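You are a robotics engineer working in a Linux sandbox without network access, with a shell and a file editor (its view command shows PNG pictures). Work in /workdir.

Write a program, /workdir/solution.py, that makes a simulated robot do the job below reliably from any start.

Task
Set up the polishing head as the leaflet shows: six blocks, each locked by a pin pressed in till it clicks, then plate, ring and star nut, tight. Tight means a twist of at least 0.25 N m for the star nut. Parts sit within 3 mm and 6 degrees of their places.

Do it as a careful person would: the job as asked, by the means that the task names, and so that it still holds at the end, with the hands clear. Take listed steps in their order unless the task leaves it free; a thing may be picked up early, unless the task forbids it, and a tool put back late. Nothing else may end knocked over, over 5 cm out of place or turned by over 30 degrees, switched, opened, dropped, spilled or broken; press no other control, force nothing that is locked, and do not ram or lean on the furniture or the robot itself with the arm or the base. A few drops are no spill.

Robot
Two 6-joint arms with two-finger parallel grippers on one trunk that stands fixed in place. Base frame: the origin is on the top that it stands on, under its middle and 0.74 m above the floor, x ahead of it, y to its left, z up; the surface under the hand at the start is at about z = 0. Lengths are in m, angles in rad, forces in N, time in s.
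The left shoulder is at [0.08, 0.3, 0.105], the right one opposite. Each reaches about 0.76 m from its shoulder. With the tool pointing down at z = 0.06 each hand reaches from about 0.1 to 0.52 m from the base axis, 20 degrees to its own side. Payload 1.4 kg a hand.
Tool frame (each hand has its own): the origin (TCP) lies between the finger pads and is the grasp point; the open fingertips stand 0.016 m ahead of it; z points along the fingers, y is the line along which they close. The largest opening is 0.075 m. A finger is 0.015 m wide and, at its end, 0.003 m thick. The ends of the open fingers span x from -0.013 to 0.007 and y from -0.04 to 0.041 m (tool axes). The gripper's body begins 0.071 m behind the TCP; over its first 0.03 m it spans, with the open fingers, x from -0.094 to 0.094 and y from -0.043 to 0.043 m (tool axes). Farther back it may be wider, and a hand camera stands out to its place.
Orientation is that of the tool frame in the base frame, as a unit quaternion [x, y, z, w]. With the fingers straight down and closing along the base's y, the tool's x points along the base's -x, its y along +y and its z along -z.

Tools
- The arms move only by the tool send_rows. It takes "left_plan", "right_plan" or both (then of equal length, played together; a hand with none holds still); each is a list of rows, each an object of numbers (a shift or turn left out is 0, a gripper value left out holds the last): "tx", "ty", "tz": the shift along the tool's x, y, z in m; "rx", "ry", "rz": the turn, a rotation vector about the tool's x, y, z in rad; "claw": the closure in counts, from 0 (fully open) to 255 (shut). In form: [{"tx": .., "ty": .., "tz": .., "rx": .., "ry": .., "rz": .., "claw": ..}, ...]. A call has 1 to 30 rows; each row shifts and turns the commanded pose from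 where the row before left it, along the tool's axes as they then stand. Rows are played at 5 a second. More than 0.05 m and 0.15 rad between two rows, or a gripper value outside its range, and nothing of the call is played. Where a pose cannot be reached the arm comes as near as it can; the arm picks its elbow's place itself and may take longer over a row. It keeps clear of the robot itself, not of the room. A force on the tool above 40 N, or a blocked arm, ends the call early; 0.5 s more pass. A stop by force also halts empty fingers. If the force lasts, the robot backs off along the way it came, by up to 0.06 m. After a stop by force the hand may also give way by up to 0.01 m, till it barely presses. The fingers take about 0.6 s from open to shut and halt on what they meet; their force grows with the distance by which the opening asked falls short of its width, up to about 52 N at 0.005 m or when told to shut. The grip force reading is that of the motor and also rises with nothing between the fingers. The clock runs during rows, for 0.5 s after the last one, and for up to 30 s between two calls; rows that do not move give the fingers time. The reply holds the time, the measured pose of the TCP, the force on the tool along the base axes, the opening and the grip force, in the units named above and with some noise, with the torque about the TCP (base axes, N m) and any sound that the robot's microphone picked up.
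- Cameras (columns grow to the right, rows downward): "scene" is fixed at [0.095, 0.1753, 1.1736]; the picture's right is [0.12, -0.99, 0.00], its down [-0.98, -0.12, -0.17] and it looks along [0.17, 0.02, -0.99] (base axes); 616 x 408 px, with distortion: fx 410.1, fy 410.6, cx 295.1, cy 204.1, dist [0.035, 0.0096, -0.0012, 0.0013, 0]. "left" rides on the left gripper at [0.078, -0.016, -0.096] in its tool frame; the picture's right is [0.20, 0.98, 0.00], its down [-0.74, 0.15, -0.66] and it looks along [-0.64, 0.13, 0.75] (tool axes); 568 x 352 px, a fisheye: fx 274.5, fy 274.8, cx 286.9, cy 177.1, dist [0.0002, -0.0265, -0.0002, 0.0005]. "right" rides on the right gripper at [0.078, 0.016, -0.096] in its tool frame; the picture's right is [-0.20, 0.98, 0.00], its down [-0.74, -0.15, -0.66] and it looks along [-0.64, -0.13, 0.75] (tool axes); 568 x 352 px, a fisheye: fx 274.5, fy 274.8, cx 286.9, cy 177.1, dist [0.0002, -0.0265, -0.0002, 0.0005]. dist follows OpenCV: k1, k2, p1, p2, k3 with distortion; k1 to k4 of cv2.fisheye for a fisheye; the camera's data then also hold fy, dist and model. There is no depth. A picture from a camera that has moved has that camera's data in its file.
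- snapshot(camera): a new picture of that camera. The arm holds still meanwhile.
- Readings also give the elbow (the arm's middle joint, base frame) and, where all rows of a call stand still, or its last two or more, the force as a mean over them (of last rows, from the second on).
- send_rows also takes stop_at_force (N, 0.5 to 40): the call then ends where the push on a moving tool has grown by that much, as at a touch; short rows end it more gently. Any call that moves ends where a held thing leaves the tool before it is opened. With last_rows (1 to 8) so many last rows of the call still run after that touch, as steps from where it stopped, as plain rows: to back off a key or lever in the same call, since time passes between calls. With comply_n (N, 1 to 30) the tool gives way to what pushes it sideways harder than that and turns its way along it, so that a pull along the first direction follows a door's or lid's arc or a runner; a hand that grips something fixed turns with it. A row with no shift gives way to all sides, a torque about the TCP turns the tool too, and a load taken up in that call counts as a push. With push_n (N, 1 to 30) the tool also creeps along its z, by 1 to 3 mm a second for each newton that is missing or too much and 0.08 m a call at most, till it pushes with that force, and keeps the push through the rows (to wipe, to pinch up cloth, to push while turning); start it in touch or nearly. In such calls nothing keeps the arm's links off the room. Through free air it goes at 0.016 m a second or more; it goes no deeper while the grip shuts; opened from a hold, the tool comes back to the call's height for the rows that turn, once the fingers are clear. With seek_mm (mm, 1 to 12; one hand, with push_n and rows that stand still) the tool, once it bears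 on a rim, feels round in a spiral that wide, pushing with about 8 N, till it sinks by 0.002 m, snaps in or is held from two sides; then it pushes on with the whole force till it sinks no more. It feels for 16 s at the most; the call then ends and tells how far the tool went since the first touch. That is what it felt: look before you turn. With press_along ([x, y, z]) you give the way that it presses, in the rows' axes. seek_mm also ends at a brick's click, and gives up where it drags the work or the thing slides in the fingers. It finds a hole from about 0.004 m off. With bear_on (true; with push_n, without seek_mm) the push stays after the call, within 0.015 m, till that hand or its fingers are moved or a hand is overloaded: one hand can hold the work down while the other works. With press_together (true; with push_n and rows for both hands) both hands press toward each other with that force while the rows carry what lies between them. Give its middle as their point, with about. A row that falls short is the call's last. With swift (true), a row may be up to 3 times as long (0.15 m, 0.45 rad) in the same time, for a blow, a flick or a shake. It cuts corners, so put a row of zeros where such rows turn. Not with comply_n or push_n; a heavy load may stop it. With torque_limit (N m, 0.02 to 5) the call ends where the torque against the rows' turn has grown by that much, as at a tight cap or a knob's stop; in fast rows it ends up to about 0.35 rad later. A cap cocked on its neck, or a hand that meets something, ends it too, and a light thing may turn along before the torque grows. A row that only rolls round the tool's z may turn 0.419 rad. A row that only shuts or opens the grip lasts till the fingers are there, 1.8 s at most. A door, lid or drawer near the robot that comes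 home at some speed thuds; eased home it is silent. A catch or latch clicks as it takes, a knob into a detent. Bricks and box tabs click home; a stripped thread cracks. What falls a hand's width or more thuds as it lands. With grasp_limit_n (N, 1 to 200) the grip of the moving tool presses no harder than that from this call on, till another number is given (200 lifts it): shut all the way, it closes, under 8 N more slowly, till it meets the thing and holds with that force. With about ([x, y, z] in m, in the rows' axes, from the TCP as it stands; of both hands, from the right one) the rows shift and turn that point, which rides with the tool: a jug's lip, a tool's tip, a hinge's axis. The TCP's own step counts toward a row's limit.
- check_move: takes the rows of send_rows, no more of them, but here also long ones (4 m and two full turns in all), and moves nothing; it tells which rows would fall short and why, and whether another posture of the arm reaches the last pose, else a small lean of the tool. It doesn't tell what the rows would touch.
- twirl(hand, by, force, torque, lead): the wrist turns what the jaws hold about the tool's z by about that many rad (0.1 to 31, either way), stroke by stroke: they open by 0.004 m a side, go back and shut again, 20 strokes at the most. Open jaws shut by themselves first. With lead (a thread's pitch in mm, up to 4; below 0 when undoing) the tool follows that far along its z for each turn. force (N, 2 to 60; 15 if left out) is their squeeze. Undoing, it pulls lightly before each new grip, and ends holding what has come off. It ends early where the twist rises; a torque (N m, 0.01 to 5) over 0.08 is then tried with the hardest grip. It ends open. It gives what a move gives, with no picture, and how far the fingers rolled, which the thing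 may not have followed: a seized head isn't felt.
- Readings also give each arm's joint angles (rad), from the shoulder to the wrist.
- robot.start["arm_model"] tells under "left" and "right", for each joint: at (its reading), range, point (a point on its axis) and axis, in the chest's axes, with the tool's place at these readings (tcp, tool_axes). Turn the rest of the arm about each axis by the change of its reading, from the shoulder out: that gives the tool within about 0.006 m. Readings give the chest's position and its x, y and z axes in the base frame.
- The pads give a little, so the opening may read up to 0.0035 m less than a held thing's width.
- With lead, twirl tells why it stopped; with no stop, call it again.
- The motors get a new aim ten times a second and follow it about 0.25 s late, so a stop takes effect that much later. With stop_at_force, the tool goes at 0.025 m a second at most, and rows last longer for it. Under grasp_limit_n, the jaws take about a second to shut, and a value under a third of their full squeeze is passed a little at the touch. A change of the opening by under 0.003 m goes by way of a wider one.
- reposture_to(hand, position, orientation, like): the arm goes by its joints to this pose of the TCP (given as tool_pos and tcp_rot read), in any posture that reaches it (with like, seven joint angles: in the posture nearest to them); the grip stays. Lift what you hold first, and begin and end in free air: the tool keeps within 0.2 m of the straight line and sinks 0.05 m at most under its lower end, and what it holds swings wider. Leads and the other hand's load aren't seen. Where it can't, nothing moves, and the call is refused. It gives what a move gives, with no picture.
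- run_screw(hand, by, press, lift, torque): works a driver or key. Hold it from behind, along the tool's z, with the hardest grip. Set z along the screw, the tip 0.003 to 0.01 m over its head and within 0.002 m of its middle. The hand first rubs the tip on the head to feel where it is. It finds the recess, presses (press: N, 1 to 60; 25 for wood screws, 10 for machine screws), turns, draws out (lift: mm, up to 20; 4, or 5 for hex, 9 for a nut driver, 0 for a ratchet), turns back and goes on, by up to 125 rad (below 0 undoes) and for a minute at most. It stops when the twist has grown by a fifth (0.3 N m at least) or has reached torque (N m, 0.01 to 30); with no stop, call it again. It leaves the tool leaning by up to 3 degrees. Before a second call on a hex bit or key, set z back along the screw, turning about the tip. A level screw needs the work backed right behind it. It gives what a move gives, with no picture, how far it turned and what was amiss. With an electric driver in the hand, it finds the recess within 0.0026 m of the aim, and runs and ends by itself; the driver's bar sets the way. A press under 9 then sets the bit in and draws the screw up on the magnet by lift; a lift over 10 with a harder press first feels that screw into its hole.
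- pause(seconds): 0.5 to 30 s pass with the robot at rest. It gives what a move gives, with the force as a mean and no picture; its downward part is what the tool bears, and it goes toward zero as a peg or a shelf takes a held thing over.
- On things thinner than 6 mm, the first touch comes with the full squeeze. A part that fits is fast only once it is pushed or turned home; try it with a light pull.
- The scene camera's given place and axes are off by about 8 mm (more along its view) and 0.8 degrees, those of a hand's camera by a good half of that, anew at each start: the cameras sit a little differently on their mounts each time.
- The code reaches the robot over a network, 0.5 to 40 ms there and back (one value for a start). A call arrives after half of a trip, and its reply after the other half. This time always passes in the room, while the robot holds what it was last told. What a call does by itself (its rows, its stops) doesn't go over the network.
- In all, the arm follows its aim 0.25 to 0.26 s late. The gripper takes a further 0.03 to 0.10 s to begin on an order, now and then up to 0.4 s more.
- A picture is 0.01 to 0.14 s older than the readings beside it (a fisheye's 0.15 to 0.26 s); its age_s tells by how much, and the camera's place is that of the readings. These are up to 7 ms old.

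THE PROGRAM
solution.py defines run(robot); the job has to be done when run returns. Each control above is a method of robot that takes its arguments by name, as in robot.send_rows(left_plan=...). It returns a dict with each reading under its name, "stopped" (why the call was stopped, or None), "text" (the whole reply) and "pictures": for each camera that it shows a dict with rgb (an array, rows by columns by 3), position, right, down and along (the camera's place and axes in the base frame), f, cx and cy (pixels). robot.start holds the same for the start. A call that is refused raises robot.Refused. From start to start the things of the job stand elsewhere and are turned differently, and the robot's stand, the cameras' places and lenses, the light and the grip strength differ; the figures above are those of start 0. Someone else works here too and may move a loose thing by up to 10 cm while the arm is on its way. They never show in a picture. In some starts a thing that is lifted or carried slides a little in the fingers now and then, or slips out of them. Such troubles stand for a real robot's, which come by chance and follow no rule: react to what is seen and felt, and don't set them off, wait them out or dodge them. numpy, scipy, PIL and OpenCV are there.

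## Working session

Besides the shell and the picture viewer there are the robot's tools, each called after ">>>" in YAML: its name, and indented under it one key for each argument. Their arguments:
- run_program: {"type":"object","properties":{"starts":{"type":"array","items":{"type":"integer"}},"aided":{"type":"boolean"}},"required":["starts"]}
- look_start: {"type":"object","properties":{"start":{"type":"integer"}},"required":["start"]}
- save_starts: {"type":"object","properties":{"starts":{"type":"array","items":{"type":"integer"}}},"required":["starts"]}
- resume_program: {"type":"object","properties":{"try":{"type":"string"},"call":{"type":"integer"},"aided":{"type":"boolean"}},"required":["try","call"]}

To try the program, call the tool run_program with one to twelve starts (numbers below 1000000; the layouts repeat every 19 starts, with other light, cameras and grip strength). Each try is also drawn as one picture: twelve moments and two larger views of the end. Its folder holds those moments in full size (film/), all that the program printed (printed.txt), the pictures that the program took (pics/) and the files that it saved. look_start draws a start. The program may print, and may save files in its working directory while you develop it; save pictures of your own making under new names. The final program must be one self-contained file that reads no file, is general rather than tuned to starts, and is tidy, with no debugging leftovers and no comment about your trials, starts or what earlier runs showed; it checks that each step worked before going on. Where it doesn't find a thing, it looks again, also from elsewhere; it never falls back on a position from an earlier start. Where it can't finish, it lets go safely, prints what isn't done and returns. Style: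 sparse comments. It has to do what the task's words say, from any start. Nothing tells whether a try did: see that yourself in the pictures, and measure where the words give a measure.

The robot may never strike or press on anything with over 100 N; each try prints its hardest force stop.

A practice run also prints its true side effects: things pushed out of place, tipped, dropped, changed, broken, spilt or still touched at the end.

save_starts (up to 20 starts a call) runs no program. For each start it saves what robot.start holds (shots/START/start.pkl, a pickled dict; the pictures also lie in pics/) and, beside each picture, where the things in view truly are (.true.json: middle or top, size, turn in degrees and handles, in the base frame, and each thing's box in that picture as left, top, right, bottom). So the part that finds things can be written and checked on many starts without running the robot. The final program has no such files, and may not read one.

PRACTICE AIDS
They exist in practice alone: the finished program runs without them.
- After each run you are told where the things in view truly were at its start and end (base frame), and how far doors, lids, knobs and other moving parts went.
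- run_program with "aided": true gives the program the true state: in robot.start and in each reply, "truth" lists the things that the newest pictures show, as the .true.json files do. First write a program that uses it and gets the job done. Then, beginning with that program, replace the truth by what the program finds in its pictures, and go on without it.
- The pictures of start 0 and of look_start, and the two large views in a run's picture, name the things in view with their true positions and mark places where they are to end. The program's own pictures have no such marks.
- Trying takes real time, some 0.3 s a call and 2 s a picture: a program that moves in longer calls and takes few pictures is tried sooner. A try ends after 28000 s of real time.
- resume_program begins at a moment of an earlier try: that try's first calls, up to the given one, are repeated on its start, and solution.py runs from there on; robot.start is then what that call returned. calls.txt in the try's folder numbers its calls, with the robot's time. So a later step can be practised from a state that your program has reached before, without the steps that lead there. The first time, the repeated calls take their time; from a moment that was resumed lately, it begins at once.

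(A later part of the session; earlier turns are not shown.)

```bash
cd /workdir && sed -n 700,1330p solution.py
```

```text
        rows = self.rows(commands)
        self.command = commands[-1]
        for first in range(0, len(rows), 30):
            plan = {self.hand + '_plan': rows[first:first + 30]}
            if check and 'fall short' in self.robot.check_move(**plan)['text']:
                self.resume()
                raise Blocked(f'the {self.hand} arm cannot go that way')
            reply = self.call('send_rows', **plan, **stops)
            if reply['stopped'] or 'out of reach' in reply['text']:
                self.resume()
                if self.dropped:
                    raise Trouble(f'the {self.held.kind} has slipped from the fingers')
                if stops:
                    break
                raise Blocked(f'the {self.hand} arm was stopped')
        return reply

    def resume(self):
        """Sets the command, unknown after a stop of either arm, to where the arm is."""
        self.aim = T = fk(self.q, self.hand)
        self.command, self.bearing = self.q, np.zeros(6)
        with contextlib.suppress(Blocked):
            self.call('reposture_to', hand=self.hand, position=T[:3, 3].tolist(),
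                      orientation=Rotation.from_matrix(T[:3, :3]).as_quat().tolist(),
                      like=list(self.reply[self.hand + '_joint angles']))

    def band(self, q):
        """How far each joint trails its command, either way. The shoulder's friction grows with its load."""
        return np.sort(FRICTION * [1, 1 + np.sin(q[1]), 1, 1, 1, 1] + self.drag, 0)

    def follow(self, path, push=None, rest=3, **options):
        """Plays a joint path with commands that run ahead by what friction holds back.

        push: the further lead that exerts a force at the end. Without it the way is free and the friction is learned."""
        start, last = self.q, self.links
        lead, commands, run = self.command - self.q - self.bearing, [], np.zeros(6)
        self.drag *= np.exp(-(np.linalg.norm(path[-1] - start) / LOCAL_RANGE) ** 2)
        bearing = np.zeros(6) if push is None else push.copy()
        if self.held:
            bearing += self.bear(WEIGHT[self.held.kind] * UP, self.held.T[:3, 3], path[-1])
        for q, extra in zip(path, np.linspace(self.bearing, bearing, len(path) + 1)[1:]):
            lead = np.clip(lead + 10 * (q - last), *self.band(q))
            run = np.where(run * (q - last) >= 0, run, 0) + q - last
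            commands.append(np.clip(q + lead + extra + self.slack(q, lead + extra), LOW + 0.004, HIGH - 0.004))
            last = q
        self.bearing = bearing
        reply = self.play(commands + commands[-1:] * rest, **options)
        if push is None and rest > 1:
            side = np.array([[-1], [1]])
            slid = (side * run > 0.25 * DEG) & (abs(self.q - start) > 0.15 * DEG)
            error = slid * np.clip(self.command - self.q - bearing - self.band(last), -1.5 * DEG, 1.5 * DEG)
            self.drag = np.clip(self.drag + 0.5 * error, -1.5 * DEG, 1.5 * DEG)
        return reply

    def bear(self, force, point, q=None):
        """The lead of the command at which a point of the tool exerts this force."""
        return self.motion(point, q)[:3].T @ force / STIFFNESS

    def line(self, T, step):
        start = self.pose
        size = untwist(inv(start) @ T)
        n = int(max(np.linalg.norm(size[:3]) / step, np.linalg.norm(size[3:]) / (5 * step))) + 1
        return [self.reach(between(start, T, k / n)) for k in range(1, n + 1)]

    def glide(self, T, step=0.012, push=None, rest=3, **options):
        return self.follow(self.line(T, step), push, rest, **options)

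    def miss(self, T, point=np.zeros(3)):
        """What is left to go for a point of the tool, and the turn that is left, in the base frame."""
        pose = self.pose
        return np.r_[apply(T, point) - apply(pose, point), rotvec(T[:3, :3] @ pose[:3, :3].T)]

    def motion(self, point, q=None):
        """How a point of the tool shifts and turns in the base frame for each joint's turn."""
        q = self.true_joints(self.q if q is None else q)
        return np.kron(np.eye(2), fk(q, self.hand)[:3, :3]) @ adjoint(shift(*-point)) @ joint_twists(q, self.hand)

    def settle(self, T, tolerance, point=np.zeros(3), tries=4):
        """Works off what friction left. Shoulder and elbow move by jerks, so the wrist does the fine part."""
        for _ in range(tries):
            miss = self.miss(T, point)
            if np.linalg.norm(miss / tolerance) < 1.3:
                return True
            A, b = self.motion(point) / tolerance[:, None], miss / tolerance
            for free in ([0, 3, 4, 5], [0, 1, 3, 4, 5], [0, 1, 2, 3, 4, 5]):
                step, B = np.zeros(6), A[:, free]
                step[free] = np.linalg.solve(B.T @ B + np.eye(len(free)) / (1.5 * DEG) ** 2, B.T @ b)
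                if np.linalg.norm(A @ step - b) < 0.8:
                    break
            self.follow([self.links + step])
        return np.linalg.norm(self.miss(T, point) / tolerance) < 1.3

    def arc(self, point):
        """The way that a point of the tool goes for each metre that the shoulder alone lowers it."""
        way = self.motion(point)[:3, 1]
        return way / -way[2]

    def sink(self, point, depth, force):
        """Lowers a point and bears down on it by the shoulder alone, so that no other joint's friction leads it astray."""
        turn = SHOULDER * -depth / self.motion(point)[2, 1]
        self.follow(list(np.linspace(self.links, self.links + turn, 4)[1:]), SHOULDER * self.bear(-force * UP, point), 2)

    def claw(self, width):
        self.call('send_rows', **{self.hand + '_plan': [{'claw': round(255 * (1 - np.clip(width / OPEN, 0, 1)))}, {}]})


# ---------------------------------------------------------------- keeping track of the things

ON_TABLE = {'head': spread(10, 1, 0.15, 6), 'block': spread(10, 0.3, 0.2, 12), 'pin': spread(10, 0.3, 0.5, 0),
            'plate': spread(10, 0.3, 0.2, 0), 'ring': spread(10, 0.3, 0.2, 0), 'nut': spread(10, 0.3, 0.2, 15),
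            'holder': spread(12, 0.3, 0.2, 10), 'fallen': spread(10, 0.3, 0.7, 15)}
EDGE_BIAS = 0.15


@functools.cache
def box_of(kind):
    return np.min([piece.low for piece in SHAPES[kind]], 0), np.max([piece.high for piece in SHAPES[kind]], 0)


@functools.cache
def bounds(kind):
    centre = np.mean(box_of(kind), 0)[:, 0]
    return centre, max(np.linalg.norm(piece.points - centre, axis=1).max() for piece in SHAPES[kind])


class Scene:
    def __init__(self, robot):
        self.robot, self.estimate = robot, Estimate()
        self.arms = {hand: Arm(robot, self.estimate, hand) for hand in SIDE}
        self.things, self.head, self.lost = [], None, []
        self.probe = Body(self.estimate, np.eye(4), np.zeros(6))

    def add(self, kind, T):
        thing = Body(self.estimate, T, np.zeros(6), kind=kind)
        self.lay(thing, T)
        self.things.append(thing)
        if kind == 'head':
            self.head = thing
        for pin in self.loose('pin') if kind == 'holder' else []:
            if not pin.fallen and abs(pin.T[2, 3] - self.footing('pin', pin.T[:3, 3])) > 2 * MM:
                self.lay(pin, pin.T)
        return thing

    def lay(self, thing, T):
        """Takes a thing to rest on the table near that pose."""
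        rests = [STANDING, LEANING, LYING, UPENDED] if thing.kind == 'pin' else [STANDING]
        thing.rest = min(rests, key=lambda rest: abs(lean_of(rest) - lean_of(T)))
        if thing.fallen:
            thing.put(upright([*T[:2, 3], 0], np.arctan2(T[1, 2], T[0, 2])) @ thing.rest, ON_TABLE['fallen'])
        else:
            thing.put(upright([*T[:2, 3], self.footing(thing.kind, T[:3, 3])], yaw_of(T)), ON_TABLE[thing.kind])

    def forget(self, thing):
        print(f'A {thing.kind} has to be looked for again.')
        self.things.remove(thing)
        self.lost.append(thing.pose[:3, 3])

    def loose(self, kind=None):
        return [thing for thing in self.things
                if thing.parent is None and thing is not self.head and kind in (None, thing.kind)]

    def lacks(self, kind):
        return sum(thing.kind == kind for thing in self.things) < WANTED[kind]

    def footing(self, kind, place):
        """How high over the table a thing's frame lies there: a pin may stand in its holder."""
        held = any((abs(apply(inv(holder.T), place)[:2]) < HOLDER_HALF).all() for holder in self.loose('holder'))
        return {'head': DISC_TOP, 'pin': held * PIN_IN_HOLDER}.get(kind, 0.0)

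    def in_front(self, camera, thing, Z):
        """Pieces of other things that may hide this one or lie right behind it."""
        back, pieces = inv(camera.pose), []
        centre, radius = bounds(thing.kind) if thing.kind in SHAPES else (np.zeros(3), 0.0)
        centre = apply(Z, centre)
        for other in self.things if radius else []:
            P = back @ other.pose
            middle, size = bounds(other.kind)
            middle = apply(P, middle)
            angle = np.arccos(np.clip(unit(middle) @ unit(centre), -1, 1))
            if other is not thing and angle < 1.3 * (size / np.linalg.norm(middle) + radius / np.linalg.norm(centre)):
                pieces += placed(other.pieces, P)
        if camera.parent and radius:
            pieces += placed(camera.parent.fingers.pieces, inv(camera.T))
        return pieces

    def fit(self, view, camera, thing, start=None):
        """Fits a thing's outline near where it is expected, or near a start pose in the camera's frame."""
        Z = inv(camera.pose) @ thing.pose
        H = thing.jacobian() - adjoint(inv(Z)) @ camera.jacobian()
        S = H @ self.estimate.P @ H.T + np.diag(spread(0.1, 0.1, 0.05, 0.05) ** 2)
        radius = bounds(thing.kind)[1] if thing.kind in SHAPES else 0.04
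        scale = view.f[0] / np.linalg.norm(Z[:3, 3])
        blur = scale * np.sqrt(np.trace(S[:3, :3]) + radius ** 2 * np.trace(S[3:, 3:]) / 2)
        reach = np.clip(1.5 * blur, 3.5, max(3.5, min(0.55 * radius * scale, 36))) if start is None else 5
        reaches = [int(r + 0.5) for r in np.geomspace(reach, 2, int(np.log(reach / 2) / 0.45) + 2)]
        pieces, others = thing.pieces, self.in_front(camera, thing, Z if start is None else start)
        if thing.kind == 'head' and reach > 13:
            start = fit_pose(view, pieces[:2], Z, S, others, [r for r in reaches if r > 9], start).T
            reaches = [12, 8, 5, 3, 2]
        fit = fit_pose(view, pieces, Z, S, others, reaches, start)
        ray = unit(inv(Z)[:3, 3])
        noise = np.diag(spread(0.1, 0.1, 0.1, 0.1) ** 2 * (25 if thing.kind == 'fingers' else 1))
        noise[:3, :3] += (EDGE_BIAS / scale) ** 2 * (np.eye(3) + np.outer(ray, ray) * (view.f[0] / scale / radius) ** 2)
        soften = np.linalg.inv(np.eye(6) + fit.info @ noise)
        fit.update = H, soften @ fit.info, soften @ (fit.info + np.linalg.inv(S)) @ untwist(inv(Z) @ fit.T)
        fit.moved = np.linalg.norm(rotvec(Z[:3, :3].T @ fit.T[:3, :3])) > 2 * DEG and thing.kind == 'head'
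        fit.good = fit.count >= 14 and fit.share > (0.45 if thing.kind == 'head' else 0.6) and fit.strain < 6
        fit.gone = fit.seen >= 14 and (fit.share < 0.45 or fit.strain >= 6)
        return fit

    def measure(self, view, camera, thing, start=None):
        fit = self.fit(view, camera, thing, start)
        if fit.good and fit.moved:
            self.estimate.update(*fit.update, certain=False)
            fit = self.fit(view, camera, thing)
        if fit.good:
            self.estimate.update(*fit.update)
        return fit

    def measure_all(self, view, arm, things):
        """Fits the head first. If the parts on it disagree, tries them first and keeps what matches more edges."""
        before, outcomes = self.estimate.state(), []
        for order in (things, things[1:] + things[:1]):
            if outcomes:
                self.estimate.restore(before)
                arm.stray(0.7)
            fits = {thing: self.measure(view, arm.camera, thing) for thing in order}
            outcomes.append((sum(fit.good * fit.count for fit in fits.values()), fits, self.estimate.state()))
            if self.head not in fits or not any(fit.gone for thing, fit in fits.items() if thing.parent is self.head):
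                break
        _, fits, state = max(outcomes, key=lambda outcome: outcome[0])
        self.estimate.restore(state)
        return fits

    def picture(self, name):
        return View(self.robot.snapshot(camera=name)['pictures'][name])

    def look(self, arm, view=None):
        """Takes a picture with the hand's camera and refits all that it shows; returns each thing's fit."""
        view = view or self.picture(arm.hand)
        mount_unsure = np.trace(self.estimate.P[arm.camera.span, arm.camera.span][:3, :3]) > MM ** 2
        if mount_unsure and arm.width > 0.05 and not arm.held:
            self.measure(view, arm.camera, arm.fingers)
        if self.head:
            self.head.loosen(spread(0.1, 0, 0, 0.05))
        if arm.held:
            arm.held.loosen(spread(0.3, 0.3, 0.5, 0.5))
        back, shown = inv(arm.camera.pose), []
        for thing in sorted(self.things, key=lambda t: (t is not self.head, np.linalg.norm(apply(back, t.pose[:3, 3])))):
            centre, radius = bounds(thing.kind)
            centre = apply(back @ thing.pose, centre)
            if np.linalg.norm(centre) < min(0.6, 22 * radius) and unit(centre)[2] > 0.55 - radius / np.linalg.norm(centre):
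                shown.append(thing)
        fits = self.measure_all(view, arm, shown)
        if arm.held and fits[arm.held].seen >= 20 and not fits[arm.held].good:
            fits[arm.held] = self.refit_held(view, arm)
        return fits

    def refit_held(self, view, arm):
        """Looks for a thing that has slid or swung in the fingers."""
        thing, starts = arm.held, []
        thing.loosen(spread(3, 3, 6, 6))
        for swing, slide in itertools.product((0, -10, 10, -22, 22), (0, 5, 11)):
            starts.append(inv(arm.camera.T) @ frame(ry(swing * DEG), PAD + slide * MM * UP) @ shift(*-PAD) @ thing.T)
        fit = max((self.fit(view, arm.camera, thing, start) for start in starts), key=lambda fit: fit.good * fit.count)
        if fit.good:
            self.estimate.update(*fit.update, certain=False)
        return self.measure(view, arm.camera, thing)

    def clearance(self, points, skip=(), far=0.03):
        """Least distance from these points to the things, up to `far`."""
        least, points = far, np.ascontiguousarray(points.T)
        low, high = points.min(1), points.max(1)
        for thing in self.things:
            T, (centre, radius) = thing.pose, bounds(thing.kind)
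            centre = apply(T, centre)
            if thing in skip or np.maximum(low - centre, centre - high).max() > radius + least:
                continue
            X = T[:3, :3].T @ (points - T[:3, 3:])
            corners = box_of(thing.kind)
            X = X[:, ((X > corners[0] - least) & (X < corners[1] + least)).all(0)]
            for piece in thing.pieces if X.size else []:
< truncated lines 283-366 >
...p.hypot(T[0, 3] - 0.06, abs(T[1, 3]) - 0.3), np.hypot(*T[:2, 3])) > 0.31:
        return 0.1
    gaps = []
    for pose, slack in ((T, 0.0), (fk(arm.true_joints(q), arm.hand), 0.008)):
        x, y, z = apply(pose, hand_points(arm.hand, round(width, 3))[::2]).T
        gaps.append(slack + np.min([np.hypot(x - 0.06, abs(y) - 0.3) - 0.074 + np.maximum(z - 0.15, 0),
                                    np.hypot(x, y) - np.where(z < 0.07, 0.068, 0.055),
                                    np.hypot(x - 0.095, y + 0.32 * SIDE[arm.hand]) - 0.1 + np.maximum(0.16 - z, 0)]))
    return min(gaps)


def strain(arm, T):
    """How awkward the arm's posture is for tool poses; infinite where it cannot take them."""
    q = arm.joints_for(T)
    room = np.minimum(q - LOW, HIGH - q)
    room[..., 2] = np.minimum(ELBOW_FOLDED - q[..., 2], (q[..., 2] - ELBOW_BEND - 12 * DEG) / 2)
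    cost = 3 * np.exp(-room / (6 * DEG)).sum(-1) + 0.15 * q[..., 5] ** 2 + q[..., 4] ** 2
    return np.where(room.min(-1) > 2.5 * DEG, cost, np.inf)


def reachable(arm, T, width):
    return strain(arm, T) < np.inf and body_gap(arm, arm.joints_for(T), width) > 0


def ladder(arm, T, width, height, upright_for=0.02):
    """Poses rising from T. Higher up the tool leans as far as it must to stay in reach."""
    poses, lean = [T], 0.0
    outward = T[:3, 3] - arm_base(arm.hand)
    axis = unit(np.cross(outward, UP))
    for rise in np.linspace(0, height, int(height / 0.012) + 2)[1:]:
        for change in sorted(np.arange(-9, 9.1, 1.5) * DEG, key=abs) if rise > upright_for else [0.0]:
            pose = frame(rot((lean + change) * axis) @ T[:3, :3], T[:3, 3] + rise * UP)
            if reachable(arm, pose, width):
                poses.append(pose)
                lean += change
                break
        else:
            return None
    return poses


class Planner:
    def __init__(self, scene):
        self.scene, self.barred = scene, []

    def way_up(self, arm, thing, T, hold, width, loaded):
        way = ladder(arm, T, width, max(0.03, TRAVEL_HEIGHT - (T @ inv(hold))[2, 3]))
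        moving = hand_points(arm.hand, width)
        if loaded:
            moving = np.vstack([moving, apply(inv(hold), load_points(thing.kind))])
        swept = way and np.vstack([apply(P, moving) for P in way[1:]])
        return way if way and self.scene.clearance(swept, [thing, self.scene.head], MM) > 0.5 * MM else None

    def is_barred(self, arm, T):
        """Whether this arm has had trouble at about that pose."""
        alike = spread(15, 15, 6, 12)
        return any(arm is other and np.linalg.norm(untwist(inv(T) @ P) / alike) < 1 for other, P in self.barred)

    def stance(self, arm, thing, at, hold, width, entering=False, near=None, rough=False):
        """The best tool pose for a thing at a pose, held as `hold` says. Unless rough, with a clear way in and out."""
        if np.linalg.norm(at[:2, 3] - arm_base(arm.hand)[:2]) > 0.66:
            return None
        kind, width, options, best = thing.kind, round(min(width, OPEN), 3), [], None
        poses = at @ (ANY_TURN if entering and kind == 'nut' else TURNS.get(kind, ANY_TURN))
        for quarter in range(4 if entering and LEAN.get(kind) else 1):
            heading = np.arctan2(-hold[1, 0], -hold[0, 0]) + quarter * np.pi / 2
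            tools = np.stack([poses, *(approach(kind, at, poses, heading) if entering else ())], 1) @ hold
            costs = strain(arm, tools).max(1) + 0.8 * (quarter % 2) + 8 * tools[:, 0, 2, 1] ** 2
            if kind == 'nut' and (entering or thing.place is not None):
                for share in (0.25, 0.5, 0.75, 1):
                    costs = np.maximum(costs, strain(arm, poses @ screwed(share * STROKE) @ hold))
            if near is not None:
                costs += 3 * np.arccos(np.clip(((tools[:, 0, :3, :3] * near[:3, :3]).sum((1, 2)) - 1) / 2, -1, 1))
            options += zip(costs, poses, tools, itertools.repeat(heading))
        for cost, pose, tools, heading in sorted(options, key=lambda option: option[0]):
            limit, T = best.cost - (0.6 if rough else 0.1) if best else np.inf, tools[0]
            if cost >= limit:
                break
            if self.is_barred(arm, T):
                continue
            X = np.vstack([apply(P, hand_points(arm.hand, width)) for P in tools[::2]])
            gap = self.scene.clearance(X, [thing], 0.012)
            cost += 6 * np.exp(-gap / (2.5 * MM))
            if gap < 0.5 * MM or X[:, 2].min() < MM or cost >= limit or not all(reachable(arm, P, width) for P in tools):
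                continue
            if entering:
                sight = np.linspace((tools[-1] @ inv(hold))[:3, 3] + 0.01 * UP, (tools[-1] @ arm.camera.T)[:3, 3], 14)
                cost += 1.0 * (self.scene.clearance(sight, [thing, self.scene.head], MM) < 0)
            way = cost < limit and (rough or self.way_up(arm, thing, T, hold, width, not entering))
            if way and entering and not rough:
                way = self.way_up(arm, thing, tools[1], hold, width, True)
            if way:
                best = SimpleNamespace(cost=cost, T=T, pose=pose, heading=heading, way=way, gap=gap, width=width)
        return best

    def taking(self, arm, thing, grip, at=None, near=None, rough=False):
        options = []
        for play, extra in ((0.026, 0.0), (0.012, 1.0)):
            found = self.stance(arm, thing, thing.pose if at is None else at, grip.T, grip.width + play, False, near, rough)
            if found:
                found.cost += extra
                options.append(found)
                if found.gap > 5 * MM:
                    break
        return min(options, key=lambda found: found.cost, default=None)

    def fitting(self, arm, thing, place, hold, width, near=None, rough=False):
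        at = self.scene.head.pose @ places(thing.kind)[place]
        return self.stance(arm, thing, at, hold, width + 0.007, True, near, rough)

    def hands(self, kind, tipped=0):
        return [(arm, grip) for arm in self.scene.arms.values() for grip in grips(kind, tipped)]

    def next_move(self, kind):
        """The thing to move next, its arm and grip, and its goal: a place on the head or a spot on the way there.

        The free places are shared out among all the things first. Rough costs are checked only where they matter."""
        things = [thing for thing in self.scene.things if thing.kind == kind and thing.place is None]
        if not things:
            return None
        taken = [thing.place for thing in self.scene.things if thing.kind == kind]
        free = [k for k in range(len(places(kind))) if k not in taken]
        any_fallen = any(thing.fallen for thing in things)
        hands = [hand for tipped in range(3 if any_fallen else 1) for hand in self.hands(kind, tipped)]

        @functools.cache
        def cost(taking, index, k, rough):
            arm, grip = hands[k]
            if taking:
                thing = things[index]
                found = 0 <= grip.tipped - thing.tipped <= thing.fallen and self.taking(arm, thing, grip, rough=rough)
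            else:
                found = not grip.tipped and self.fitting(arm, things[0], free[index], grip.T, grip.width, rough=rough)
            return found.cost + grip.cost / 2 if found else np.inf

        take = np.array([[cost(True, i, k, True) for k in range(len(hands))] for i in range(len(things))])
        fit = np.array([[cost(False, j, k, True) for k in range(len(hands))] for j in range(len(free))])
        relay_cost = np.full((len(take), len(fit)), RELAY_COST)
        while True:
            direct = take[:, None] + fit
            relayed = take.min(1)[:, None] + fit.min(1) + relay_cost
            total = np.minimum(direct.min(2), relayed)
            shares = linear_sum_assignment(np.minimum(total, HOPELESS + np.minimum(fit.min(1), HOPELESS)))
            pairs = [pair for pair in zip(*shares) if total[pair] < np.inf]
            if not pairs:
                return None
            by_relay = relayed < direct.min(2)
            i, j = min(pairs, key=lambda pair: (not things[pair[0]].fallen, by_relay[pair], -fit[pair[1]].min()))
            if by_relay[i, j]:
                givers, takers = ([k for k in np.argsort(row)[:5] if row[k] < row.min() + 2] for row in (take[i], fit[j]))
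                take[i, givers] = [cost(True, i, k, False) for k in givers]
                fit[j, takers] = [cost(False, j, k, False) for k in takers]
                if take[i, givers].sum() + fit[j, takers].sum() < np.inf:
                    move = self.relay(things[i], [hands[k] for k in givers], [hands[k] for k in takers])
                    if move:
                        return move
                    relay_cost[i, j] = np.inf
            else:
                k = direct[i, j].argmin()
                take[i, k], fit[j, k] = cost(True, i, k, False), cost(False, j, k, False)
                if take[i, k] + fit[j, k] < direct[i, j, k] + 0.3:
                    return SimpleNamespace(thing=things[i], arm=hands[k][0], grip=hands[k][1], place=free[j], spot=None)

    def free_spots(self, thing, rest):
        radius = np.linalg.norm(apply(rest, load_points(thing.kind))[:, :2], axis=1).max()
        disc = turned([(0, 6), (radius / MM / 2, 6), (radius / MM, 6), (radius / MM, 25)], 12)
        for x, y in itertools.product(np.arange(0.1, 0.5, 0.02), np.arange(-0.5, 0.6, 0.02)):
            from_head = np.hypot(*self.scene.head.pose[:2, 3] - [x, y])
            room = min(np.hypot(x, y) - 0.09, np.hypot(x - 0.06, abs(y) - 0.3) - 0.13, from_head - DISC_RADIUS) - radius
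            if room > 0.012 and from_head < WORK_RADIUS:
                room = min(room, self.scene.clearance(disc + [x, y, 0], [thing], 0.035))
                if room > 0.012:
                    yield np.array([x, y, 0.0]), 3 * np.exp(-(room - 0.012) / 0.008)

    def relay(self, thing, givers, takers):
        """A spot on the table where one of the first grips can leave the thing for one of the second.

        A pin held by its flange is only laid on its side."""
        oblong, rest = thing.kind in SET_DOWN, SET_DOWN.get(thing.kind, STANDING)
        if givers[0][1].tipped == 2:
            rest, takers = LYING, self.hands('pin', 1)

        def rough(hands, at):
            costs = []
            for arm, grip in hands:
                x, y, _ = at[:3, 3] - arm_base(arm.hand)
                turns = [0.0, np.pi][:1 + (thing.kind == 'pin')] if oblong else np.arctan2(y, x) + np.array([0, -1.4, 1.4])
                costs.append(strain(arm, np.array([at @ upright([0, 0, 0], turn) @ grip.T for turn in turns])).min())
            return min(costs)

        spots = []
        for p, cost in self.free_spots(thing, rest):
            reach = [min(np.linalg.norm(p[:2] - arm_base(arm.hand)[:2]) for arm, _ in hands) for hands in (givers, takers)]
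            if max(reach) < 0.58:
                stretch = sum(((r - 0.33) / 0.12) ** 2 for r in reach)
                spots.append((cost + stretch + np.linalg.norm(p - thing.pose[:3, 3]), cost, p))
        options = []
        for _, cost, p in sorted(spots, key=lambda spot: spot[0])[:25 if oblong else 80]:
            for yaw in np.arange(12) * 30 * DEG if oblong else [0.0]:
                at = upright(p, yaw) @ rest
                options.append((cost + rough(givers, at) + rough(takers, at), cost, at))
        best = None
        for estimate, cost, at in sorted(options, key=lambda option: option[0])[:12]:
            if estimate >= (best.cost if best else np.inf):
                break
            give, take = ([(found.cost, arm, grip) for arm, grip in hands if (found := self.taking(arm, thing, grip, at))]
                          for hands in (givers, takers))
            if give and take:
                first, arm, grip = min(give, key=lambda option: option[0])
                cost += first + min(option[0] for option in take)
                if cost < (best.cost if best else np.inf):
                    best = SimpleNamespace(thing=thing, arm=arm, grip=grip, place=None, spot=at, cost=cost)
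        return best

    def route(self, arm, start, goal):
        """A joint path that keeps the hand and its load clear of everything: direct, higher up, or by way of the front."""
        def gap(q):
            X = apply(fk(arm.true_joints(q), arm.hand), moving)
            return min(self.scene.clearance(X, [arm.held], 0.015), X[:, 2].min(), body_gap(arm, q, arm.width) + 0.012)

        moving = arm.outline()
        least = min(0.012, gap(start), gap(goal)) - 1e-6
        for pan in (np.pi, 0.8, 0.4):
            ends = [np.r_[np.clip(q[0], -pan, pan), q[1:]] for q in (start, goal)]
            detours = [[]] + [[np.r_[q[0], lift, elbow, np.pi - lift - elbow - 0.3, q[4:]] for q in via]
                              for via in ([sum(ends) / 2], ends) for lift, elbow in ((0.15, 1.5), (0.0, 1.35))]
            for detour in detours:
                corners, path = [start, ends[0], *detour, ends[1], goal], []
                for a, b in zip(corners, corners[1:]):
                    n = int(np.max(abs(b - a) / [0.07, 0.07, 0.08, 0.09, 0.09, 0.11])) + 2 * (a != b).any()
                    path += [a + (b - a) * (1 - np.cos(angle)) / 2 for angle in np.linspace(0, np.pi, n + 1)[1:]]
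                if all(gap(q) >= least for q in path):
                    return path or [goal]
        raise Trouble(f'no clear way for the {arm.hand} arm')


# ---------------------------------------------------------------- finding the things

WANTED = {'head': 1, 'holder': 1, 'block': 6, 'pin': 6, 'plate': 1, 'ring': 1, 'nut': 1}
# Height and radius of the patch that each kind shows from above (mm), and the turns to try (degrees).
PATCH = {'head': (31, 143, range(0, 60, 10)), 'holder': (14, 78, range(0, 180, 20)), 'block': (38, 32, range(0, 360, 30)),
         'pin': (18, 15, [0]), 'plate': (3, 51, [0]), 'ring': (8, 21, [0]), 'nut': (11, 21, (0, 20, 40))}
LEAST_EDGES = {'head': 100, 'holder': 30, 'block': 36, 'pin': 15, 'plate': 25, 'ring': 15, 'nut': 17}
CELL = 2.5 * MM


def tinted(view, kind):
    """Which pixels have the colour of that kind, judged against the table's."""
    rgb = cv2.GaussianBlur(view.rgb, (0, 0), 0.8)
    plain = rgb[rgb.min(2) > 0.7 * rgb.max(2)]
    level = plain.sum(1)
    r, g, b = np.moveaxis(rgb / np.median(plain[level > 0.6 * np.percentile(level, 85)], 0), 2, 0)
    if kind == 'head':
        return b > 1.45 * r + 0.03
    if kind == 'block':
        return (r > 1.45 * g) & (g < 1.5 * b) & (r > 0.25)
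    if kind == 'holder':
        return (r > 1.12 * b) & (g > b) & (g < 1.7 * b) & (r < 1.35 * g) & (g < 0.75)
    if kind == 'nut':
        return (g < 0.55) & (r < 1.25 * b) & (b < 1.6 * r)
    return (g > 1.8 * b) & (r > g) & (r > 0.2)


def unexplained(scene, view, camera):
    """The pixels that show neither the fingers nor a part that is known."""
    mask, back = np.ones((view.h, view.w), np.uint8), inv(camera.pose)
```

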